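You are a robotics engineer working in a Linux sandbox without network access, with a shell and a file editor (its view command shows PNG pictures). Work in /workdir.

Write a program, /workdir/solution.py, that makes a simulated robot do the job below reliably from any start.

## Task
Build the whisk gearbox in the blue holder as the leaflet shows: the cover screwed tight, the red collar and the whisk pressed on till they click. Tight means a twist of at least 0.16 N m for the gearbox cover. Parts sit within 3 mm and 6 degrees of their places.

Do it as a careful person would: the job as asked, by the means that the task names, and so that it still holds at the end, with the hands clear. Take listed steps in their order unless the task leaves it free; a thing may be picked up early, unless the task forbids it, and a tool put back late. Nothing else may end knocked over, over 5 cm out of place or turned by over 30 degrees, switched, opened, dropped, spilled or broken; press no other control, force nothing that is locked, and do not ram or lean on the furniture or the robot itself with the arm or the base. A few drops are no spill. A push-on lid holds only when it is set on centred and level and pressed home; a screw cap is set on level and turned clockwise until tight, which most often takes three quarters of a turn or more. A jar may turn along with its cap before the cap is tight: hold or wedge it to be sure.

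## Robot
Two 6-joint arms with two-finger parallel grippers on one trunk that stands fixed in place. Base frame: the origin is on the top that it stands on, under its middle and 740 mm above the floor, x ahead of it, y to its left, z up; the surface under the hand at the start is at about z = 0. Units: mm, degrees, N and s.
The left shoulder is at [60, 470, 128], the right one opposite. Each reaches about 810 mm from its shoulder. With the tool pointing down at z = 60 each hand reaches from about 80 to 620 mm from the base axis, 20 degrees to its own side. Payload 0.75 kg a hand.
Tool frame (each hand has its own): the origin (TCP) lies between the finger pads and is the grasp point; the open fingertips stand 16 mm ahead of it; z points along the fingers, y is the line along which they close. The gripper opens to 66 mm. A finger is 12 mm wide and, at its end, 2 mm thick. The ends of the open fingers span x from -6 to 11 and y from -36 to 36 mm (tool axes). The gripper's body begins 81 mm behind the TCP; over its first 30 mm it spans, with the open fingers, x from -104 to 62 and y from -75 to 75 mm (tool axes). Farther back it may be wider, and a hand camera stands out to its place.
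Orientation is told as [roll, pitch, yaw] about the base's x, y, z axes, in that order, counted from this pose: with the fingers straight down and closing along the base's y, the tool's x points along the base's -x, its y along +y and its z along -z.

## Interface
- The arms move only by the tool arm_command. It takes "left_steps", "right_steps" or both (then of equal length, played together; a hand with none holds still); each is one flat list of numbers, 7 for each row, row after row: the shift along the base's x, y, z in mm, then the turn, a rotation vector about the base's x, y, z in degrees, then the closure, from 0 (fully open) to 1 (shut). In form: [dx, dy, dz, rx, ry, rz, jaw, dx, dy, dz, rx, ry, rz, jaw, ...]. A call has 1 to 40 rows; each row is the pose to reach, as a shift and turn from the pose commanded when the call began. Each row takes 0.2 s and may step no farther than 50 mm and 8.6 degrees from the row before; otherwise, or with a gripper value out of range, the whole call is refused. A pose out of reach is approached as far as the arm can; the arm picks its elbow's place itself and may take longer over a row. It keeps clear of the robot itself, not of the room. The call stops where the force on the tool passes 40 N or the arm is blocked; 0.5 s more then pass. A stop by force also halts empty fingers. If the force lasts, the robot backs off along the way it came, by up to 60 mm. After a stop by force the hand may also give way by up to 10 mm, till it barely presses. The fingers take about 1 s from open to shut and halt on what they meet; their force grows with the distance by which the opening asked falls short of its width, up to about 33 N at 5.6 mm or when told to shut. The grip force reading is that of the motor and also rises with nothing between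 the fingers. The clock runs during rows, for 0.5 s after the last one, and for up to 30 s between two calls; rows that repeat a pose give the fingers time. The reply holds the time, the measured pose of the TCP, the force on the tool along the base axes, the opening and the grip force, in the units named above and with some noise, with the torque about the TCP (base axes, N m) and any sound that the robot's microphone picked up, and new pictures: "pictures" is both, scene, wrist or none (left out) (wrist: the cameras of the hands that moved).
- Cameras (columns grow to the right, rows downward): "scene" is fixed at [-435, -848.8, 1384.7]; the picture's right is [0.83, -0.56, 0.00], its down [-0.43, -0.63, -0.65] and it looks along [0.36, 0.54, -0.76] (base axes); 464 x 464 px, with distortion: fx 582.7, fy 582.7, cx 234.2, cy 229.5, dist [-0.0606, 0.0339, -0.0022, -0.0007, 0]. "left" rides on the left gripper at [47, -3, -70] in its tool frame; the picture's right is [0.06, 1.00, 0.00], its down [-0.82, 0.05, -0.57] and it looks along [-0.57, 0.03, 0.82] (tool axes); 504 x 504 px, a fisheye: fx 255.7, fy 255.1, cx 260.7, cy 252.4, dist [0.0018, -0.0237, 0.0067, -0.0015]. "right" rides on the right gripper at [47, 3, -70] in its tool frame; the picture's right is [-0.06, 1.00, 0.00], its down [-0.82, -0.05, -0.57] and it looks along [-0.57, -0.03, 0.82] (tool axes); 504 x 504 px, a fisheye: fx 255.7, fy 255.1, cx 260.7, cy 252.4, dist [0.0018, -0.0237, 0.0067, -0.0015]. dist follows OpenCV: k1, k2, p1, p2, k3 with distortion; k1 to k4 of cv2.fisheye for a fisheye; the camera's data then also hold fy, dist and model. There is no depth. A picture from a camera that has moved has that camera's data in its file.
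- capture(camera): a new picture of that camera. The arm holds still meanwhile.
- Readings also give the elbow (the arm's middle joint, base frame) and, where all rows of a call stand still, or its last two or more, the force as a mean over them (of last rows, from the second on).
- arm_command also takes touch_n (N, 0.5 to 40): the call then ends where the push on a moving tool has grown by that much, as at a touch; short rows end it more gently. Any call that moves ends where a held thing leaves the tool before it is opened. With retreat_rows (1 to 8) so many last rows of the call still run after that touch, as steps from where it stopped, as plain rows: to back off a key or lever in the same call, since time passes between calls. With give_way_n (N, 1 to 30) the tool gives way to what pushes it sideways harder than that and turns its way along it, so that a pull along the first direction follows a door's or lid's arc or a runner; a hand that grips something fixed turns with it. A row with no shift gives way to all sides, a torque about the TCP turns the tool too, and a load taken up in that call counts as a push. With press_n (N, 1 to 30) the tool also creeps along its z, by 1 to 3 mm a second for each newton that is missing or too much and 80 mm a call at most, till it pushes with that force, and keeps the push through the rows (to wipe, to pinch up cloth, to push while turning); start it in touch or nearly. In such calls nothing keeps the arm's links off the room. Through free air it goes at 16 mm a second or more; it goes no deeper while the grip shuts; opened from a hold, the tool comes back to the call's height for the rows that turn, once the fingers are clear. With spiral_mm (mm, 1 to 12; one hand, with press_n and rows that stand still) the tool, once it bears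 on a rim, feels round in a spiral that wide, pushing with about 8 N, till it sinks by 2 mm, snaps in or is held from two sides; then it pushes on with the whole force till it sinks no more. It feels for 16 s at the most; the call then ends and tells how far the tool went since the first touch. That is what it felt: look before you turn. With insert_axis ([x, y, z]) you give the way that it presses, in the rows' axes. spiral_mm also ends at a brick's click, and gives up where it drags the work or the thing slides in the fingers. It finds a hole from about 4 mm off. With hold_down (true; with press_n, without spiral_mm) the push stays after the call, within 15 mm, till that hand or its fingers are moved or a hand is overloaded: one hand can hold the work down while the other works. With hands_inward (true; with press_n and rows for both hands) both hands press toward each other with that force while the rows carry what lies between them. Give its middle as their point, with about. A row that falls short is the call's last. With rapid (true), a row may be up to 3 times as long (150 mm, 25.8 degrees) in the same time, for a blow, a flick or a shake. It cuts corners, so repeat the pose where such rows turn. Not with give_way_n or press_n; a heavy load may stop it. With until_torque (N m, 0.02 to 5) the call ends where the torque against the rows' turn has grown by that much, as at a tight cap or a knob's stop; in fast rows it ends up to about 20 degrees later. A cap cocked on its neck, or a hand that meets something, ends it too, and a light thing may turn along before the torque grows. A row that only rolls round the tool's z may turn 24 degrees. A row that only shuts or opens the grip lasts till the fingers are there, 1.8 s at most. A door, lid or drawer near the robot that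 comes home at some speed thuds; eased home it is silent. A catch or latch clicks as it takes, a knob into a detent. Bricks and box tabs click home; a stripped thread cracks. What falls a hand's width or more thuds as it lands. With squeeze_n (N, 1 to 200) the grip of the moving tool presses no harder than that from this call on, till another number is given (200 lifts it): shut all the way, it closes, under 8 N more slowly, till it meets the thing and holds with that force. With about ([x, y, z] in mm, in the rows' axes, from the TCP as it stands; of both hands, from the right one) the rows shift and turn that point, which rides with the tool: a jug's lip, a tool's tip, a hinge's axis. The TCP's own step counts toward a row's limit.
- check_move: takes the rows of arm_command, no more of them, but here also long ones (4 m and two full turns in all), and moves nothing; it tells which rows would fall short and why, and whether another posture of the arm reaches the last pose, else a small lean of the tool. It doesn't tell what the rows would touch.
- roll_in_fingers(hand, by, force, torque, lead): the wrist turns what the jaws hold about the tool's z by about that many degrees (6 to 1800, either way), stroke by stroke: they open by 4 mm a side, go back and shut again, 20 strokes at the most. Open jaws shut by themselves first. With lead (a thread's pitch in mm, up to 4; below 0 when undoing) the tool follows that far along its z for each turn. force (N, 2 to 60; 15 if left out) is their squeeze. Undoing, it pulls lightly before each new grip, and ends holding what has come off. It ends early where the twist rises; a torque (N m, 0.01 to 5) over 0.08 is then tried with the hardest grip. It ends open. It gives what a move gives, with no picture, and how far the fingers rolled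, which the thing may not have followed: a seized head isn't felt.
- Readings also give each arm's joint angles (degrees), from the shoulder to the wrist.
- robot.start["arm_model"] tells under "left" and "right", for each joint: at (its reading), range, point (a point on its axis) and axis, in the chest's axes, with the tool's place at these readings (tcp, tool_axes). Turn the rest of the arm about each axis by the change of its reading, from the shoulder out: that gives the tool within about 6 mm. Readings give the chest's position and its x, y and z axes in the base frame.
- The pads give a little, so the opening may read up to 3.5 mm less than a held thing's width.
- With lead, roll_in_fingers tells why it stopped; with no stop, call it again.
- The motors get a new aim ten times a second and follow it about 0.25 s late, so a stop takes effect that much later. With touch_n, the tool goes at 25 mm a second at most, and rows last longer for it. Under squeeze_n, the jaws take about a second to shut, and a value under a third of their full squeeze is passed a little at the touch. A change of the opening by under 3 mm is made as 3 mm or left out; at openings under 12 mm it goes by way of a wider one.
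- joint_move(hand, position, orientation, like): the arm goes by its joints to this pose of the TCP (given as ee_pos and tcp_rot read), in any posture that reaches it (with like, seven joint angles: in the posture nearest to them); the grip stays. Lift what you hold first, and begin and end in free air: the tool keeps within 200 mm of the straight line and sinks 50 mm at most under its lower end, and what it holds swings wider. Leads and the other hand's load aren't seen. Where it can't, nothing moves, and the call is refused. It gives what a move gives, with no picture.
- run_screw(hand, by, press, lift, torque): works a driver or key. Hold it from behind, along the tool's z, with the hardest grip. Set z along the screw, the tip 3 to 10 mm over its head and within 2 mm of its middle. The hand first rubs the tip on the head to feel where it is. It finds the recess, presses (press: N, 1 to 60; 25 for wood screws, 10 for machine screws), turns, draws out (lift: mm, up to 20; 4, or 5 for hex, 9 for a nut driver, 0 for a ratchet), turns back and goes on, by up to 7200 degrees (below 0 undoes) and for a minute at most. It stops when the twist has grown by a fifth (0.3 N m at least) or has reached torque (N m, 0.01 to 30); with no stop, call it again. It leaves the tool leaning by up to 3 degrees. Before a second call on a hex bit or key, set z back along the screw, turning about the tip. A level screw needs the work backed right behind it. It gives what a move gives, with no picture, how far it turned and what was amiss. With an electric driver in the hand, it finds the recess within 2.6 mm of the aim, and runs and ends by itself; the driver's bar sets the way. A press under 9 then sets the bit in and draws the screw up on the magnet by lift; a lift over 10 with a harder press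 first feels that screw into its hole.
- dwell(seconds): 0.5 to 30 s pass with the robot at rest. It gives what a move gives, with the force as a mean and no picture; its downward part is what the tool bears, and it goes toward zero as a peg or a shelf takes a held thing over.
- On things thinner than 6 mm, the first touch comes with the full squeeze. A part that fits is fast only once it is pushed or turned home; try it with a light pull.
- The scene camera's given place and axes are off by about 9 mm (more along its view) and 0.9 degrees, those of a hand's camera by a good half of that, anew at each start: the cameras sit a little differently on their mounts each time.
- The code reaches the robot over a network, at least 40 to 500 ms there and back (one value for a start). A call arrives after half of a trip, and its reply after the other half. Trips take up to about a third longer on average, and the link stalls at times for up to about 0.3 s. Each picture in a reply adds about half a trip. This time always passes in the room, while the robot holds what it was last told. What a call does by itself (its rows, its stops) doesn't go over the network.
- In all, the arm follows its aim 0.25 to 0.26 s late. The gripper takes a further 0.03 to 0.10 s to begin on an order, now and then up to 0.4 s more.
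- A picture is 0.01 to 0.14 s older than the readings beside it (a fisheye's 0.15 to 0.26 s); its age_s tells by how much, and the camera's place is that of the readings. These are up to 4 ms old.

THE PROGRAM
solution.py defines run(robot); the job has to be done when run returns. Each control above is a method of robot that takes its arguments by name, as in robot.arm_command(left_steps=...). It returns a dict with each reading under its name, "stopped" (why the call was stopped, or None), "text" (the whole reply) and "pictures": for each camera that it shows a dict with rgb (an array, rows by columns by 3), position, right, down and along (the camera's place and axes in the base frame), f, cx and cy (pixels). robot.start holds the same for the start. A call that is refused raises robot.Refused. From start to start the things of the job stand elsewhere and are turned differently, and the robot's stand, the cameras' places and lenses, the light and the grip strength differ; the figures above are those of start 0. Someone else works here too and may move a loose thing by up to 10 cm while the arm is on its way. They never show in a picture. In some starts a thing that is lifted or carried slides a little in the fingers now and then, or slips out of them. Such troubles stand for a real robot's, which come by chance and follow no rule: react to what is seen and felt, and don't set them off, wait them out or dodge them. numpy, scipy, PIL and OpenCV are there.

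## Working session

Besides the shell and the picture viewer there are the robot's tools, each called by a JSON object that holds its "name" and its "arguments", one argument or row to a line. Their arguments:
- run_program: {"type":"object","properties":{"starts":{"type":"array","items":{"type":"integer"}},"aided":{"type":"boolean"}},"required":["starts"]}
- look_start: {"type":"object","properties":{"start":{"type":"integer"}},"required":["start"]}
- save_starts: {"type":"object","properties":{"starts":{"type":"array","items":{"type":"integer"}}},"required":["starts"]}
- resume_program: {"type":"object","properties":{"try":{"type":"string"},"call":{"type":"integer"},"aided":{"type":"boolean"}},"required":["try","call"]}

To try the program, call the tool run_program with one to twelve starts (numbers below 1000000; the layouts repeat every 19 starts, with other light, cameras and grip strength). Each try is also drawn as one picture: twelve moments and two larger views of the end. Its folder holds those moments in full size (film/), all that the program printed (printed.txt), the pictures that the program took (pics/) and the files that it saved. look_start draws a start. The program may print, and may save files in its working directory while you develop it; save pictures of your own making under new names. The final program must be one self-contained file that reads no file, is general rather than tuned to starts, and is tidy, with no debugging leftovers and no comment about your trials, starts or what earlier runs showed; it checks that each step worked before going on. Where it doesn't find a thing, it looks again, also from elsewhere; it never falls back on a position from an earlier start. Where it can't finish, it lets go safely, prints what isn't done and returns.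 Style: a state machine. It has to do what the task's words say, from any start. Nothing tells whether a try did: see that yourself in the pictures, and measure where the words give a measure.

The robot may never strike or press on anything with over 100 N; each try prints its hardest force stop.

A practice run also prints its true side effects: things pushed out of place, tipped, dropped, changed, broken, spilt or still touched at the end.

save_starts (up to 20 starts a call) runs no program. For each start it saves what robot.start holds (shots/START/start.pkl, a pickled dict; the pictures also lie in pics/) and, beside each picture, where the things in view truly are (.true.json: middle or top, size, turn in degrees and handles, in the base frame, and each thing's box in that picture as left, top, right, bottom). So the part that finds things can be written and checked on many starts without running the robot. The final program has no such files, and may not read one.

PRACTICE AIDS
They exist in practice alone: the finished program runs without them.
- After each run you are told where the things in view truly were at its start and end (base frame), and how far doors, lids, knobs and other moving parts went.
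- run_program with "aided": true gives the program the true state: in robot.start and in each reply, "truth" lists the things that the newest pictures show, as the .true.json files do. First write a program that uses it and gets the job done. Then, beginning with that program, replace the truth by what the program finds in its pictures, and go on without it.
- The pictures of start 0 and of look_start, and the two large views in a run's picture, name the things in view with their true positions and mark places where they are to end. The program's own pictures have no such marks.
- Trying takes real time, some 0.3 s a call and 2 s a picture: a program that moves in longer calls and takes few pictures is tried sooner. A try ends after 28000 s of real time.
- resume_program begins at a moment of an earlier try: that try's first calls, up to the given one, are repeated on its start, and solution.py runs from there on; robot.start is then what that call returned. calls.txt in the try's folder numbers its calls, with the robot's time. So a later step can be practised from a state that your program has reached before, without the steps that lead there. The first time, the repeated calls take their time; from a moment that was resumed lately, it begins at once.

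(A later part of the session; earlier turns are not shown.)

```bash
cd /workdir; cat src/30_calibration.py src/40_arm.py
```

```text
# ---------------------------------------------------------------- fixtures and calibration

class Fixture:
    """A thing that stays in its place and whose edges show where a camera is.

    looks: how it looks from above, as boxes (kind of colour, half x, half y), each painted over the last.
    """

    def __init__(self, belief, name, half, top, colour, looks):
        self.belief, self.name, self.half, self.top, self.looks = belief, name, np.array(half), top, looks
        self.rim = Edges.rectangle(*half, top, colour, 20, 7)
        self.slot = belief.allot([100.0, 100.0, 100.0])
        self.known = False

    @property
    def pose(self):
        x, y, yaw = self.belief.mean[self.slot]
        return Pose([x, y, 0], turn(yaw * Z))

    def put(self, pose):
        self.belief.reset(self.slot, [*pose.p[:2], heading(pose.R[:, 0])], [40.0, 40.0, 10.0])
        self.known = True

    def covers(self, points, margin=0.0):
        return self.known & (np.abs(self.pose.inverse()(points)[..., :2]) < self.half + margin).all(-1)


class Box(Fixture):
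    """A tray, or the block for the whisk; floor is the height at which things lie on it."""

    def __init__(self, belief, name, half, top, floor, colour, looks):
        super().__init__(belief, name, half, top, colour, looks)
        self.floor, self.colour = floor, colour

    def coarse(self, view):
        """The view in which to seek the edges from afar: only what stands out from the bench shows."""
        return view.showing(-60 * greenness(view.smooth)[..., None] * self.colour / (self.colour @ self.colour))

    def edges(self, eye):
        rim = self.rim.placed(self.pose)
        return rim[(rim.wall_seen(eye) < 0) & (length(rim.points - eye) < 460)]

    def obstacles(self):
        if self.floor == self.top:
            return [Obstacle(self.pose, self.top, self.half)]
        return [Obstacle(self.pose + self.pose.R[:, axis] * side * (self.half[axis] - 3), self.top,
                         np.where(np.arange(2) == axis, 4, self.half)) for axis in (0, 1) for side in (1, -1)]


class Holder(Fixture):
    """The blue block on its plate, with the gear base; built holds the radius and top of what stands on that."""

    PLATE, PLATE_TOP = np.array([37.5, 61.45]), 6.0
    DRUM_RADIUS, DRUM_TOP = 25.65, 36.0
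    PINS = 12.6 * towards([0, 120, 240])
    SCREWS = np.array([[x, y, 6.0] for x in (-27, 27) for y in (-54, 54)])

    def __init__(self, belief):
        looks = [('bare', 66, 52), (None, 50, 70), ('blue', 33, 41), (None, 32, 32), ('dark', 15, 15)]
        super().__init__(belief, 'holder', (38.1, 45.95), 20.0, BLUE, looks)
        self.floor = self.top
        plate = Edges.rectangle(*self.PLATE, self.PLATE_TOP, RED + BRIGHT, 16, 3)
        self.plate = plate[np.abs(plate.points[:, 1]) > self.half[1] + 3]
        drum = Edges.circle(self.DRUM_RADIUS, self.DRUM_TOP, -BLUE - BRIGHT)
        self.drum = drum[np.abs(wrap(heading(drum.points), 120)) > 22]
        self.built = []

    def obstacles(self):
        return [Obstacle(self.pose, self.top, self.half), Obstacle(self.pose, self.PLATE_TOP, self.PLATE),
                Obstacle(self.pose, 27, radius=30), Obstacle(self.pose, self.DRUM_TOP, radius=self.DRUM_RADIUS),
                *(Obstacle(Pose(self.pose(pin)), 46, radius=2) for pin in self.PINS)]

    def coarse(self, view):
        """The view in which to seek the edges from afar: light and shade are taken out."""
        return view.showing(100 * tint(view.smooth))

    def edges(self, eye):
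        eye = self.pose.inverse()(eye)
        plate = self.plate[self.plate.wall_seen(eye) < 0.15]
        past_block = plate.points + (eye - plate.points) * (self.top - self.PLATE_TOP) / (eye[2] - self.PLATE_TOP)
        plate = plate[np.abs(past_block[:, 1]) > self.half[1] + 2]
        edges = Edges.join(self.rim[self.rim.wall_seen(eye) < 0.01], plate)
        edges = edges[~behind_cylinder(edges.points, eye, np.zeros(3), 30.5, 27.0)]
        edges = edges[~behind_cylinder(edges.points, eye, np.zeros(3), self.DRUM_RADIUS + 1.5, self.DRUM_TOP + 3)]
        edges = Edges.join(edges, self.drum[self.drum.wall_seen(eye) < -0.15])
        for radius, top in self.built:
            edges = edges[~behind_cylinder(edges.points, eye, np.zeros(3), radius + 1.5, top)]
        return edges.placed(self.pose)


class Belief:
    """A Gaussian estimate of the arms' errors, the cameras' mounts and the fixtures' places."""

    def __init__(self):
        self.mean, self.spread = np.zeros(0), np.zeros((0, 0))

    def allot(self, deviations):
        slot = slice(len(self.mean), len(self.mean) + len(deviations))
        self.mean = np.pad(self.mean, (0, len(deviations)))
        self.spread = np.pad(self.spread, (0, len(deviations)))
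        self.reset(slot, 0.0, deviations)
        return slot

    def reset(self, slot, mean, deviations):
        self.fade(slot, 0.0, deviations)
        self.mean[slot] = mean

    def saved(self):
        return self.mean.copy(), self.spread.copy()

    def restore(self, saved):
        self.mean, self.spread = saved[0].copy(), saved[1].copy()

    def loosen(self, slot, deviations):
        self.spread[slot, slot] += np.diag(np.square(deviations))

    def fade(self, slot, kept, deviations):
        """Lets these values drift back towards zero, keeping a share of what was known."""
        self.mean[slot] *= kept
        self.spread[slot, :] *= kept
        self.spread[:, slot] *= kept
        self.spread[slot, slot] += np.diag(np.square(deviations)) * (1 - kept ** 2)

    def update(self, measure, reaches):
        """Takes in one picture; measure(reach) gives slopes, distances and weights at the present mean."""
        start, knowledge = self.mean.copy(), np.linalg.inv(self.spread)
        for reach in reaches:
            slope, distance, weight = measure(reach)
            total = knowledge + slope.T @ (slope * weight[:, None])
            self.mean += np.linalg.solve(total, slope.T @ (weight * distance) - knowledge @ (self.mean - start))
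        self.spread = np.linalg.inv(total)


class Eye:
    """An arm's hand camera, and what its pictures have told about that arm's errors."""

    WANDER = np.array([0.08, 0.2, 0.2, 0.25, 0.25, 0.2])

    def __init__(self, belief, chain, picture, tool):
        self.belief, self.chain = belief, chain
        self.offset = belief.allot([2.5] * 6)
        self.wander = belief.allot(self.WANDER)
        self.mount = belief.allot([6.0] * 3 + [0.5] * 3)
        axes = np.array([picture['right'], picture['down'], picture['along']]).T
        self.told_mount = tool.inverse() @ Pose(picture['position'], turn(turn_vector(axes)))
        self.gains = white_balance(picture['rgb'])
        self.last_joints = np.zeros(6)

    def memory(self, joints):
        """The share of the error seen in the last picture that still holds at these joint angles."""
        return np.exp(-length(joints - self.last_joints) / 60)

    def bias(self, joints):
        """True joint angles less read ones."""
        return self.belief.mean[self.offset] + self.memory(joints) * self.belief.mean[self.wander]

    def in_tool(self):
        return self.told_mount.moved(self.belief.mean[self.mount])

    def fit_fingers(self, picture, opening):
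        """Finds the camera's place on the hand from the outline of the empty fingers."""
        view, outline = View(picture, self.in_tool(), self.gains), []
        for side in (1, -1):
            corners = ((FINGER_OUTLINE + opening / 2 * Y) * [1, side, 1])
            for start, end, count in zip(corners, corners[1:], (14, 5, 20)):
                ends = (start, end)[::side]
                outline.append(Edges.line(*ends, -BRIGHT, count, 0.1 * length(end - start)))
        outline = Edges.join(*outline)

        def measure(reach):
            view.pose = self.in_tool()
            distance, slope, found = view.match(outline, reach, 15)
            slopes = np.zeros((len(outline), len(self.belief.mean)))
            slopes[:, self.mount] = -np.hstack([slope, np.cross(outline.points - view.pose.p, slope) * RAD])
            return slopes, distance, edge_weights(distance, found, reach)

        self.belief.update(measure, (25, 20, 15, 10, 6, 4, 3, 2, 2))

    def place(self, view):
        """Gives the view the pose that is now believed."""
        view.tool = self.chain.forward(view.joints + self.bias(view.joints))
        view.pose = view.tool @ self.in_tool()

    def view(self, picture, joints, opening):
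        view = View(picture, self.in_tool(), self.gains)
        finger = np.vstack([FINGER_OUTLINE, FINGER_ROOT]) + opening / 2 * Y
        finger = np.linspace(finger, np.roll(finger, 1, 0), 5).reshape(-1, 3)
        for side in (1, -1):
            view.cover(finger * [1, side, 1])
        view.eye, view.joints, view.matched = self, joints, {}
        self.place(view)
        return view

    def learn(self, view, fixtures, hints, load):
        """Fits the fixtures in a view, leaving out those that do not fit.

        hints: roughly the pixels of some fixtures' rims; load: points in the tool frame that hide them.
        """
        self.belief.fade(self.wander, 0.95 * self.memory(view.joints), self.WANDER)
        self.last_joints = view.joints
        fixtures, before, free = list(fixtures), self.belief.saved(), view.clear.copy()
        if load is not None:
            view.cover(view.tool(load))
        coarse = {fixture: fixture.coarse(view) for fixture in fixtures}

        def measure(reach):
            tool, points, axes = self.chain.links(view.joints + self.bias(view.joints))
            view.pose = tool @ self.in_tool()
            by_joint = np.vstack([np.cross(axes, view.pose.p - points).T * RAD, axes.T])
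            rows, view.matched = [(np.zeros((0, len(self.belief.mean))), np.zeros(0), np.zeros(0))], {}
            for fixture in fixtures:
                edges = view.visible(fixture.edges(view.pose.p))
                if reach > 15 and fixture in hints:
                    edges = fixture.rim.placed(fixture.pose)
                    pixels, across, slope = view.crossing(edges)
                    distance, found = dot(hints[fixture] - pixels, across), np.ones(len(edges), bool)
                elif reach <= 15 and len(edges) >= 12:
                    coarse[fixture].pose = view.pose
                    distance, slope, found = (coarse[fixture] if reach > 3 else view).match(edges, reach)
                else:
                    continue
                by_camera = -np.hstack([slope, np.cross(edges.points - view.pose.p, slope) * RAD])
                slopes = np.zeros((len(edges), len(self.belief.mean)))
                slopes[:, self.offset] = slopes[:, self.wander] = by_camera @ by_joint
                slopes[:, self.mount] = by_camera @ np.kron(np.eye(2), tool.R)
                slopes[:, fixture.slot] = np.c_[slope[:, :2], np.cross(edges.points - fixture.pose.p, slope)[:, 2] * RAD]
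                rows.append((slopes, distance, edge_weights(distance, found, reach)))
                view.matched[fixture] = (found & (np.abs(distance) < 1)).mean(), len(edges)
            return tuple(np.concatenate(column) for column in zip(*rows))

        while True:
            self.belief.update(measure, (40, 30, 20, 15, 10, 6, 4, 3, 2, 2)[0 if hints else 4:])
            worst = min(view.matched, key=view.matched.get, default=None)
            if worst is None or view.matched[worst][0] > 0.6:
                break
            fixtures.remove(worst)
            self.belief.restore(before)
        view.clear = free
        self.place(view)
# ---------------------------------------------------------------- arms

FINGERTIP = np.array([4.1, 0.0, 15.6])
FULL_OPENING = 66.0


class Trouble(Exception):
    """A step did not work out; it may be tried again."""


def hand_outline(opening):
    """Points on the fingers, the gripper's body and the wrist, in the tool frame."""
    z = np.r_[np.arange(16, -20, -4), np.arange(-24, -81, -8)]
    levels = [-81, -45, -15, 0, 16]
    back, front, thickness = (np.interp(z, levels, sizes) for sizes in
                              ([-30, -23, -12.5, -7, -1], [30, 21, 15, 12, 9.3], [42, 33, 16, 9, 2.5]))
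    fingers = [np.stack([x, side * (opening / 2 + y), z], 1) for side in (1, -1)
               for x in (back, (back + front) / 2, front) for y in (0 * z, thickness)]
    body = np.stack(np.meshgrid(np.linspace(-104, 62, 9), np.linspace(-75, 75, 8), [-81, -125]), -1).reshape(-1, 3)
    camera = [[x, y, -60] for x in (42, 66) for y in (-20, 0, 20)]
    return np.vstack([*fingers, body, camera, *(Edges.circle(50, z, ANY, 10).points for z in (-160, -200, -240))])


class Arm:
    """Moves one hand to true poses, allowing for the arm's errors and its joints' friction."""

    MOST_ROWS, MOST_INWARD_SWING, CRUISE = 40, 75.0, 85.0

    def __init__(self, robot, side, bench):
        self.robot, self.side, self.bench = robot, side, bench
        self.chain = Chain(robot.start, side)
        self.sign = np.sign(self.chain.shoulder[1])
        self.home = Pose([240, 300 * self.sign, 200], tool_axes(-20 * self.sign))
        self.asked_opening = FULL_OPENING
        self.load = None
        self.read(robot.start)
        self.aims = self.joints + self.give(self.chain.forward(self.joints))[0]
        self.eye = Eye(bench.belief, self.chain, self.picture, self.chain.forward(self.joints))
        self.eye.fit_fingers(self.picture, self.opening)

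    def read(self, reply):
        self.reply, self.picture = reply, (reply.get('pictures') or {}).get(self.side)
        told = Pose(self.reading('ee_pos'), tool_axes(*self.reading('tcp_rot')[::-1]))
        rounded = self.reading('joint angles')[Chain.JOINTS]
        exact = self.chain.solve(told, rounded)
        self.joints = exact if exact is not None and np.abs(exact - rounded).max() < 0.5 else rounded
        self.opening = float(self.reading('opening'))

    def reading(self, name):
        return np.array(self.reply[f'{self.side}_{name}'], float)

    @property
    def true_joints(self):
        return self.joints + self.eye.bias(self.joints)

    @property
    def tool(self):
        return self.chain.forward(self.true_joints)

    def give(self, pose):
        """How far each joint's aim lies from it to bear the weight, and how far it must lead to overcome friction."""
        reach = length((pose.p - self.chain.shoulder)[:2])
        return (np.array([0, -0.0019 * reach, 0, 0, 0, 0]),
                np.array([0.12, max(0.25, 0.0026 * reach - 0.4), 0.37, 0.16, 0.22, 0.14]))

    def line(self, goal, pace, start=None):
        """Poses along the straight way to the goal, at most pace mm apart."""
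        start = start or self.tool
        gap = start.gap(goal)
        count = int(np.ceil(max(length(gap[:3]) / pace, length(gap[3:]) / 5, 1)))
        return [start.moved(gap * k / count) for k in range(1, count + 1)]

    def rows(self, poses):
        """The rows that take the tool through these poses, with the joints' aims and their readings in the last."""
        joints, true, origin, rows = self.joints, self.true_joints, self.chain.forward(self.aims), []
        lead = self.aims - joints - self.give(origin)[0]
        for pose in poses:
            true = self.chain.solve(pose, true)
            if true is None:
                raise Trouble('a place is out of reach')
            following = true - self.eye.bias(true - self.eye.bias(joints))
            sag, play = self.give(pose)
            lead = np.clip(np.clip(lead, -play, play) + 12 * (following - joints), -play, play)
            joints = following
            rows.append([*origin.gap(self.chain.forward(joints + sag + lead)), 1 - self.asked_opening / FULL_OPENING])
        return np.array(rows), joints + sag + lead, joints

    def steps(self, rows):
        return {f'{self.side}_steps': [float(value) for value in np.ravel(rows)]}

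    def follow(self, poses, look=False, rest=1, contact=False, **options):
        """Plays the poses, one a row; with contact, the hand may end pressed against something."""
        while len(poses) + rest + look > self.MOST_ROWS:
            self.follow(poses[:28], rest=0, **options)
            poses = poses[28:]
        rows, aims, expected = self.rows(poses + poses[-1:] * (rest + look))
        self.read(self.robot.arm_command(**self.steps(rows), pictures='wrist' if look else 'none', **options))
        self.aims = aims if contact else aims + 0.4 * (self.joints - expected)
        if self.reply['stopped']:
            self.aims = self.joints
            raise Trouble(self.reply['stopped'])

    def move(self, goal, pace=30.0, **options):
        self.follow(self.line(goal, pace), **options)

    def settle(self, goal, tolerance, pace=4.0):
        """Moves to the goal and corrects till it is within the tolerance along the tool's axes."""
        for _ in range(6):
            self.move(goal, pace)
            if (np.abs((goal.p - self.tool.p) @ goal.R) < tolerance).all():
                return

    def stand(self, rows=3, look=False, **options):
        """A call whose rows stand still."""
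        row = [0, 0, 0, 0, 0, 0, 1 - self.asked_opening / FULL_OPENING]
        self.read(self.robot.arm_command(**self.steps([row] * rows), pictures='wrist' if look else 'none', **options))

    def set_opening(self, opening, **options):
        """Works the fingers while the hand stands still."""
        self.asked_opening = min(opening, FULL_OPENING)
        self.stand(**options)

    def look(self, afresh=False):
        """The hand camera's view from where the arm stands; afresh, the fixtures are sought all over it."""
        picture, self.picture = self.picture or self.robot.capture(camera=self.side)['pictures'][self.side], None
        view = self.eye.view(picture, self.joints, self.opening)
        self.bench.learn(view, afresh, self.load)
        return view

    def awkwardness(self, pose, rise=0.0, twist=0.0):
        """How ill the pose, and one as much higher as rise, suit the arm; twist is the wrist's roll wished for."""
        joints = self.chain.reach(pose + rise * Z)
        if joints is None or joints[2] < 18 or (rise and self.chain.reach(pose) is None):
            return np.inf
        swing = joints[0] - self.eye.bias(joints)[0] - self.MOST_INWARD_SWING
        if swing > 0:
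            return np.inf
        return (max(0.0, 45 - joints[2]) / 10) ** 2 + max(0.0, swing + 2) ** 2 + ((joints[5] - twist) / 70) ** 2

    def route(self, goal, obstacles):
        """Poses that go up, across as low as is safe, and down to the goal."""
        start, best, least = self.tool, None, np.inf
        outline = hand_outline(max(self.opening, self.asked_opening))
        outline = outline if self.load is None else np.vstack([outline, self.load])
        for detour in ([], [self.home]):
            for height in np.arange(min(start.p[2], goal.p[2]), 300, 15):
                up, *others = (pose.at_height(max(height, pose.p[2])) for pose in (start, *detour, goal))
                joints = [self.chain.solve(up, self.true_joints)] + [self.chain.reach(pose) for pose in others]
                if any(angles is None for angles in joints) or height / 2 > least:
                    break
                across = [pose for ends in zip(joints, joints[1:]) for pose in self.chain.sweep(*ends, 30)]
                points = np.array([pose(outline) for pose in [up] + across])
                room = clearances(points, obstacles)
                low = max(0.0, self.CRUISE - points[..., 2].min(1).max()) * (length((goal.p - start.p)[:2]) > 60)
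                cost = np.square(np.maximum(0, 25 - room)).sum() + height / 2 + 2 * low + 100 * len(detour)
                if room.min() > 2 and cost < least:
                    best, least = self.line(up, 15) + across + self.line(goal, 15, across[-1]), cost
        return best

    def can_follow(self, poses):
        """Whether the robot expects to get through these poses."""
        rows = self.rows(poses)[0]
        rows = rows[::-(len(rows) // self.MOST_ROWS + 1)][::-1]
        return 'fall short' not in self.robot.check_move(**self.steps(rows))['text']

    def travel(self, goal, obstacles, onward=(), **options):
        """Goes to the goal if there is a way there and on through the onward poses; tells whether it did."""
        poses = self.route(goal, obstacles)
        if poses is None or not self.can_follow(poses + list(onward)):
            return False
        self.follow(poses, **options)
        return True
```

```bash
cd /workdir; cat src/45_map.py src/50_parts.py src/55_whisk.py
```

```text
# ---------------------------------------------------------------- the bench from above

def ramp(values, low, high):
    return np.clip((values - low) / (high - low), 0, 1)


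def grain(rgb):
    """The products of an image's slopes down and across, scaled to reach 1 on any clear edge."""
    down, across = (cv2.Sobel(np.log(rgb + 30), cv2.CV_32F, k, 1 - k) for k in (0, 1))
    products = np.stack([dot(down, down), dot(down, across), dot(across, across)], -1)
    return products / (products[..., :1] + products[..., 2:] + 0.3)


def grain_weights(tangents):
    """Weights for grain that reward an edge along these tangents, given down and across, and punish one athwart."""
    down, across = np.moveaxis(unit(tangents), -1, 0)
    return np.stack([across ** 2 - down ** 2 / 2, -3 * down * across, down ** 2 - across ** 2 / 2], -1)


class Map:
    """Views laid onto a level plane; each cell comes from the view that shows it best."""

    def __init__(self, views, height, cell):
        self.cell, self.grain = cell, None
        self.points = np.stack(np.meshgrid(np.arange(-120, 600, cell), np.arange(-560, 560, cell), [height],
                                           indexing='ij'), -1)[:, :, 0]
        self.rgb, self.sharpness = np.zeros(self.points.shape, np.float32), np.zeros(self.points.shape[:2])
        for view in views:
            pixels = view.project(self.points)
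            sharpness = view.is_clear(pixels) * (view.pose.p[2] - height) / length(self.points - view.pose.p) ** 2
            better = sharpness > np.maximum(self.sharpness, 1 / 1400)
            self.rgb[better], self.sharpness[better] = view.colours(pixels)[better], sharpness[better]
        self.seen = (self.sharpness > 0).astype(np.float32)
        shade, bare = tint(self.rgb), ramp(greenness(self.rgb), 0.15, 0.6)
        blue = ramp(shade[..., 2] - shade[..., 0], 0.25, 0.45) * (1 - bare)
        self.kinds = {'bare': bare, 'taken': 1 - bare, 'blue': blue, 'dark': ramp(self.rgb.max(-1), 135, 105),
                      'pale': ramp(self.rgb.min(-1), 80, 120) * (1 - bare - blue)}

    def offsets(self, half):
        """The offsets of the cells in a square about its middle."""
        steps = np.arange(-(half // self.cell), half // self.cell + 1) * self.cell
        return np.stack(np.meshgrid(steps, steps, [0.0], indexing='ij'), -1)[:, :, 0]

    def mean(self, image, region, least=0.8):
        """The image's mean over the region about each cell; the unseen counts as 0 where less than least is seen."""
        kernel = (region / region.sum()).astype(np.float32)
        total, seen = (cv2.filter2D((layer * self.seen).astype(np.float32), -1, kernel, borderType=cv2.BORDER_CONSTANT)
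                       for layer in (image, 1.0))
        return total / np.maximum(seen, least)

    def along(self, edges):
        """How much of these edges shows, either way round, about each cell."""
        if self.grain is None:
            self.grain = grain(self.rgb) * cv2.erode(self.seen, np.ones((5, 5)))[..., None]
        cells = np.round(edges.points[:, :2] / self.cell).astype(int)
        half = np.abs(cells).max()
        kernel = np.zeros((2 * half + 1, 2 * half + 1, 3), np.float32)
        np.add.at(kernel, tuple((cells + half).T), grain_weights(edges.tangents[:, :2]) / len(edges))
        return sum(cv2.filter2D(self.grain[..., k], -1, kernel[..., k], borderType=cv2.BORDER_CONSTANT) for k in range(3))

    def peaks(self, score, count, apart):
        """The cells with the highest scores, each at least so far from a higher one."""
        score, cells = score.copy(), []
        for _ in range(count):
            cells.append(np.unravel_index(score.argmax(), score.shape))
            cv2.circle(score, tuple(map(int, cells[-1][::-1])), int(apart / self.cell), -1, -1)
        return [self.points[cell] for cell in cells]

    def match(self, looks, yaws, least=0.8):
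        """Where something that looks like this stands, and how well it agrees."""
        offsets, scores = self.offsets(1.2 * max(length(box[1:3]) for box in looks)), []
        for yaw in yaws:
            local, painted = offsets @ turn(yaw * Z), np.full(offsets.shape[:2], -1)
            for index, (_, half_x, half_y, *shift) in enumerate(looks):
                painted[(np.abs(local[..., 0] - sum(shift)) < half_x) & (np.abs(local[..., 1]) < half_y)] = index
            shares = [self.mean(self.kinds[box[0]], painted == index, least) for index, box in enumerate(looks) if box[0]]
            scores.append(np.prod(np.maximum(shares, 0), 0) ** (1 / len(shares)))
        turned, row, column = np.unravel_index(np.argmax(scores), np.shape(scores))
        return Pose(self.points[row, column], turn(yaws[turned] * Z)).at_height(0), scores[turned][row, column]
# ---------------------------------------------------------------- parts

def silhouette(eye, centre, radius, low, high, colour):
    """The two sides of an upright cylinder, as seen from the eye."""
    spread = np.arccos(min(1.0, radius / length((eye - centre)[:2]))) / RAD
    feet = {side: centre + radius * towards(heading(eye - centre) + side * spread) for side in (1, -1)}
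    return Edges.join(*(Edges.line(*(foot + np.outer([low, high][::side], Z)), colour, 12, 1) for side, foot in feet.items()))


class Shape:
    """A round part with its foot at z = 0.

    drums: radius and top of its stacked cylinders; face: inner and outer radius, height and shade of its main face;
    rings: circles that show all round; holes: the same, till something stands in them;
    rims: circles that show only where the wall below them is hidden;
    rough: circles too ragged to measure by; walls: radius, bottom, top and colour of sides that show against the bench.
    """

    def __init__(self, drums, face, rings=(), holes=(), rims=(), rough=(), walls=(), blur=0.6):
        self.drums, self.face, self.walls, self.blur = drums, face, walls, blur
        self.rings, self.holes, self.rims, self.rough = ([Edges.circle(*circle) for circle in group]
                                                         for group in (rings, holes, rims, rough))
        self.radius, self.height = max(radius for radius, _ in drums), drums[-1][1]

    def filled(self):
        """The shape as it shows in the build."""
        other = copy.copy(self)
        other.holes = []
        return other

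    def groups(self, pose, eye, rough):
        """The edges that show from the eye, feature by feature."""
        eye = pose.inverse()(eye)
        groups = self.rings + self.holes + [rim[rim.wall_seen(eye) < 0.03] for rim in self.rims]
        groups += self.rough if rough or not groups else []
        for radius, low, high, colour in self.walls:
            groups += [silhouette(eye, np.zeros(3), radius, low, high, colour)] * bool(length(eye[:2]) > 2 * radius)
        for radius, top in self.drums:
            groups = [edges[(length(edges.points[:, :2]) < radius + 0.5)
                            | ~behind_cylinder(edges.points, eye, np.zeros(3), radius + 1, top)] for edges in groups]
        return [edges.placed(pose) for edges in groups if len(edges)]

    def hull(self, pose):
        feet = [0.0] + [top for _, top in self.drums]
        return pose(np.vstack([Edges.circle(radius + 1, z, ANY, 16).points
                               for (radius, top), foot in zip(self.drums, feet) for z in (foot, top)]))

    def obstacles(self, pose):
        return [Obstacle(pose, pose.p[2] + top, radius=radius) for radius, top in self.drums]

    def likeness(self, rgb):
        """How like the main face these colours are, from 0 to 1."""
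        red, green, blue = np.moveaxis(np.log(rgb + 8), -1, 0)
        shade = np.array(self.face[3])
        spread = 0.13 + 0.3 * length(shade[:2])
        return np.exp(-0.5 * (((red - green - shade[0]) ** 2 + (blue - green - shade[1]) ** 2) / spread ** 2
                              + ((green - shade[2]) / 0.45) ** 2))

    def candidates(self, views, heights, obstacles):
        """Poses in which the part may stand, going by its main face alone."""
        inner, outer, height, _ = self.face
        above = Map(views, height + 3, 1.5 if outer < 20 else 2.5)
        radius = length(above.offsets(outer))
        score = above.mean(self.likeness(above.rgb), (radius >= inner) & (radius <= outer - 0.6))
        score *= above.along(Edges.circle(outer, 0, ANY))
        poses = [Pose([*place[:2], heights(place)]) for place in above.peaks(score, 24, outer)]
        return [pose for pose in poses if clearances(self.hull(pose + 4 * Z), obstacles).min() > -4.5][:8]

    def presence(self, view, pose):
        """How well the part's edges and colour show at this pose, from 0 to 1."""
        inner, outer, height, _ = self.face
        pixels = view.project(pose(Edges.circle((inner + outer) / 2, height, ANY, 24).points))
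        likeness = np.sort(self.likeness(view.colours(pixels[None])[0]) * view.is_clear(pixels))[8:].mean()
        shares = [view.contrast(edges, np.zeros((1, 3)))[0] for edges in self.groups(pose, view.pose.p, True)]
        return float(np.sqrt(likeness) * np.prod(np.maximum(shares, 0.02)) ** (1 / len(shares)))

    def locate(self, view, pose, spans, slack):
        """Finds the part within spans of the pose along the pose's x and y, and measures its place.

        slack: how far it may lie from that plane. Gives its pose and the share of its edges that fit.
        """
        grids = np.meshgrid(*(np.arange(-span, span + 0.1, 0.5) for span in spans))
        offsets = np.stack([grid.ravel() for grid in grids], 1) @ pose.R.T[:2]
        start = pose = pose + offsets[sum(view.contrast(edges, offsets) for edges in self.groups(pose, view.pose.p, True)).argmax()]
        stiffness = pose.R @ np.diag([0.1, 0.1, slack ** -2]) @ pose.R.T
        view = view.blurred(self.blur)
        for reach in (4, 3, 2, 2):
            edges = view.visible(Edges.join(*self.groups(pose, view.pose.p, False)))
            if len(edges) < 10:
                return pose, 0.0
            distance, slope, found = view.match(edges, reach, 4)
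            weight = edge_weights(distance, found, reach)
            pose = pose + np.linalg.solve(stiffness + slope.T @ (slope * weight[:, None]),
                                          slope.T @ (weight * distance) - stiffness @ (pose.p - start.p))
        return pose, float((found & (np.abs(distance) < 0.8)).mean())


def pin_heading(view, pose, span):
    """The heading of one of the deck's three pins, within span degrees of the pose's x."""
    eye, angles, scores = pose.inverse()(view.pose.p), np.arange(-span, span, 0.5), []
    for angle in angles:
        outline = []
        for pin in Holder.PINS @ turn(angle * Z).T:
            foot = Edges.circle(1.9, 16, -BRIGHT, 12, pin)
            outline += [foot[foot.wall_seen(eye) > 0], silhouette(eye, pin, 1.9, 15.5, 24, -BRIGHT)]
        scores.append(view.contrast(Edges.join(*outline).placed(pose), np.zeros((1, 3)))[0])
    return angles[np.convolve(scores, np.hanning(9), 'same').argmax()]


LEANS = {lean: (lean / (10 if lean > 0 else 13)) ** 2 for lean in (0, 12, -12, 24, -24, 38, -38)}


class Part:
    """What is known beforehand of one kind of part.

    width, grip: where the fingertips take it, as its width there and the height above its foot;
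    meet, seat, release: the height of its foot where it first meets the build, where it is home and where it is let go;
    leans: the angles between its axis and the fingers at which it can be held, each with its cost;
    depth: how far the fingertips pass the grip.
    """

    def __init__(self, name, shape, width, grip, meet, seat, release=None, leans=LEANS, depth=0):
        self.name, self.shape, self.width, self.grip, self.meet, self.seat = name, shape, width, grip, meet, seat
        self.release, self.leans, self.depth = release or seat, leans, depth

    def held(self, lean):
        """Its pose in the tool frame when it is held at this lean."""
        axes = tool_axes(0, -lean).T
        grip = max(self.grip, 2.5 + 5 * np.sin(abs(lean) * RAD))
        return Pose(FINGERTIP - self.depth * Z - grip * axes[:, 2], axes)


PINION = Part('brass pinion', Shape(
    [(2.5, 9), (6.3, 18)], (0, 5.7, 18, (0.2, -0.55, 5.1)),
    rings=[(5.7, 18, RED + BRIGHT)], blur=1.8), 12, 13, 36, 27, release=32)
WHITE_PLANET = Part('white planet gear', Shape(
    [(7.6, 9)], (2.8, 6.8, 9, (0, 0.03, 5.5)),
    holes=[(2.05, 9, -BRIGHT, 24)], rough=[(6.9, 9, BRIGHT + RED)]), 13, 2.5, 46, 36)
BELL = Part('yellow bell gear', Shape(
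    [(22.5, 12), (6.3, 26)], (9, 22.5, 12, (0.1, -0.6, 5.35)),
    rims=[(22.5, 12, -BLUE, 72)]), 45, 5.5, 46, 36)
DECK = Part('pin deck', Shape(
    [(25.6, 16)], (9, 25.6, 16, (0, 0.04, 5.2)),
    holes=[(6.8, 16, -BRIGHT, 36)], rims=[(25.6, 16, ANY, 72)]), 51, 7, 52, 36)
BLACK_PLANET = Part('black planet gear', Shape(
    [(7.6, 9)], (2.8, 6.8, 9, (-0.08, 0.15, 4.25)),
    holes=[(2.05, 9, -2.5 * BRIGHT, 24)], rough=[(6.9, 9, -BRIGHT)]), 13, 2.5, 62, 52)
SPINDLE = Part('spindle gear', Shape(
    [(22.5, 12), (4.9, 40)], (9, 22.5, 12, (0, 0.04, 5.45)),
    rings=[(3.0, 40, -BRIGHT, 24)], rims=[(22.5, 12, ANY, 72)], walls=[(4.9, 14, 38, -BRIGHT)]), 45, 4.5, 62, 53)
BUSH = Part('brass bush', Shape(
    [(7.7, 9)], (5.2, 7.7, 9, (0.08, -0.38, 5.15)),
    rings=[(7.7, 9, BRIGHT - BLUE)], holes=[(5.2, 9, BLUE - BRIGHT, 32)]), 15, 2.5, 93, 65)
BEARING = Part('spindle bearing', Shape(
    [(11.7, 8)], (5.5, 11.2, 8, (-0.02, 0.05, 4.7)),
    rings=[(10.2, 8, -BRIGHT), (7.2, 8, BRIGHT, 36)], holes=[(5.3, 8, -BRIGHT, 32)]), 23, 2.5, 93, 74)
COVER = Part('gearbox cover', Shape(
    [(28.5, 42), (22, 49), (15, 56), (10.5, 68)], (0, 28.5, 42, (0.02, 0.03, 4.1)),
    holes=[(5.2, 68, -3 * BRIGHT, 36)], rims=[(28.5, 42, -BRIGHT, 72)]), 21, 58.5, 52, 30)
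COLLAR = Part('nose collar', Shape(
    [(14.6, 10.5)], (6.5, 14.6, 10.5, (0.95, 0.08, 4.5)),
    rings=[(5.8, 10.5, -RED, 36)], rims=[(14.6, 10.5, RED)]), 29, 2.5, 94.5, 86)
class Whisk:
    """The whisk; its z runs from the tip of the shank to the top of the balloon."""

    PROFILE = np.array([[0, 12, 12, 17, 17, 57, 57, 75, 95, 105, 114, 123, 131, 137, 139],
                        [2.5, 2.5, 4.75, 4.75, 6.75, 6.75, 4, 9.5, 17.5, 20.5, 21.5, 19.5, 14.5, 7, 1]])
    HANDLE_TOP, BALANCE, LENGTH = 57.0, 65.0, 139.0

    def __init__(self):
        along = np.arange(60, 136, 4.0)
        wires = np.array([self.radii(along)[:, None] * towards(angle) + along[:, None] * Z for angle in range(0, 360, 36)])
        self.wires = Edges(wires.reshape(-1, 3), unit(np.gradient(wires, axis=1)).reshape(-1, 3), ANY)

    def radii(self, along):
        return np.interp(along, *self.PROFILE)

    def hull(self, pose):
        return pose(np.vstack([Edges.circle(radius + 1, z, ANY, 8).points for z, radius in self.PROFILE.T]))

    def obstacles(self, pose):
        along = np.arange(0, 132, 6.0)
        return [Obstacle(Pose(point), point[2] + radius, radius=radius + 1)
                for point, radius in zip(pose(np.outer(along, Z)), self.radii(along + 3))]

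    def lying(self, place, direction, heights):
        """The pose in which it rests with its balance point over the place; heights gives what lies below."""
        along = np.arange(0.5, self.LENGTH, 1.0)
        under = heights(place * (1 - Z) + np.outer(along - self.BALANCE, towards(direction))) + self.radii(along)
        rises = np.arange(-14, 14.1, 0.25)
        balance = (under - np.outer(np.sin(rises * RAD), along - self.BALANCE)).max(1)
        axes = turn(direction * Z) @ turn((90 - rises[balance.argmin()]) * Y)
        return Pose([place[0], place[1], balance.min()], axes) + -self.BALANCE * axes[:, 2]

    def sides(self, pose, eye):
        """The outline of the handle, its neck and the shank."""
        side = unit(np.cross(pose.inverse()(eye), Z))
        return Edges.join(*(Edges.line(*(sign * radius * side + np.outer([low, high][::sign], Z)), ANY, count, 1)
                            for radius, low, high, count in ((2.5, 0, 12, 8), (4.75, 12, 17, 3), (6.75, 17, 57, 16))
                            for sign in (1, -1))).placed(pose)

    def candidates(self, views, heights, obstacles):
        """Poses in which it may lie, going by the run of its wires."""
        above, directions = Map(views, 20, 2.0), np.arange(0, 360, 8)
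        for obstacle in obstacles:
            above.seen *= obstacle.distances(above.points * [1, 1, 0]) > 4
        wires = self.wires[self.wires.points[:, 0] > -1]
        scores = np.array([above.along(wires.placed(self.lying(np.zeros(3), direction, lambda points: 0)))
                           for direction in directions])
        poses = []
        for place in above.peaks(scores.max(0), 4, 25):
            direction = directions[scores[:, (above.points == place).all(-1)].argmax()]
            poses += [self.lying(place, direction, heights), self.lying(place + 80 * towards(direction), direction + 180, heights)]
        return poses

    def climb(self, views, pose, heights, step):
        """The lying pose near this one in which it shows best."""
        def rate(guess):
            return sum(self.presence(view, self.lying(guess, guess[2], heights)) for view in views)

        best = np.r_[pose(self.BALANCE * Z)[:2], heading(pose.R[:, 2])]
        score = rate(best)
        while step > 0.4:
            along, across = towards([best[2], best[2] + 90])
            ways = np.array([2 * along, across, Z - 0.8 * across, Z + 0.5 * across])
            guesses = best + step * np.vstack([ways, -ways])
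            scores = [rate(guess) for guess in guesses]
            if max(scores) > score + 1e-3:
                best, score = guesses[np.argmax(scores)], max(scores)
            else:
                step /= 2
        return self.lying(best, best[2], heights)

    def presence(self, view, pose):
        """How well the wires and the handle show at this pose, from 0 to 1."""
        if not hasattr(view, 'grain'):
            view.grain = view.showing(cv2.GaussianBlur(grain(view.smooth), (0, 0), 1.2))
        shares = []
        for edges in (self.wires.placed(pose), self.sides(pose, view.pose.p)):
            pixels = view.project(edges.points)
            clear = view.is_clear(pixels)
            tangents = (view.project(edges.points + 0.05 * edges.tangents) - pixels)[:, ::-1]
            shares.append(dot(view.grain.colours(pixels[None])[0], grain_weights(tangents)) @ clear / max(clear.sum(), 0.6 * len(clear)))
        axis = view.project(pose(np.outer(np.arange(2, self.HANDLE_TOP, 3), Z)))
        return 0.6 * shares[0] + 0.4 * shares[1] - 0.3 * greenness(view.colours(axis[None])).mean()


WHISK = Part('wire whisk', Whisk(), 13.5, 37, 93, 81, leans={62: 0.0, 70: 0.5, 78: 2.0}, depth=5)

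# The leaflet's steps: each part, and the pin that it goes on if it does not go on the axis.
STEPS = [(PINION, None), (WHITE_PLANET, 0), (WHITE_PLANET, 1), (WHITE_PLANET, 2), (BELL, None), (DECK, None),
         (BLACK_PLANET, 0), (BLACK_PLANET, 1), (BLACK_PLANET, 2), (SPINDLE, None), (BUSH, None), (BEARING, None),
         (COVER, None), (COLLAR, None), (WHISK, None)]
CARRIERS = {BLACK_PLANET: DECK, BUSH: SPINDLE, BEARING: SPINDLE, COLLAR: COVER, WHISK: COVER}
PARTS = list(dict.fromkeys(part for part, _ in STEPS))
```

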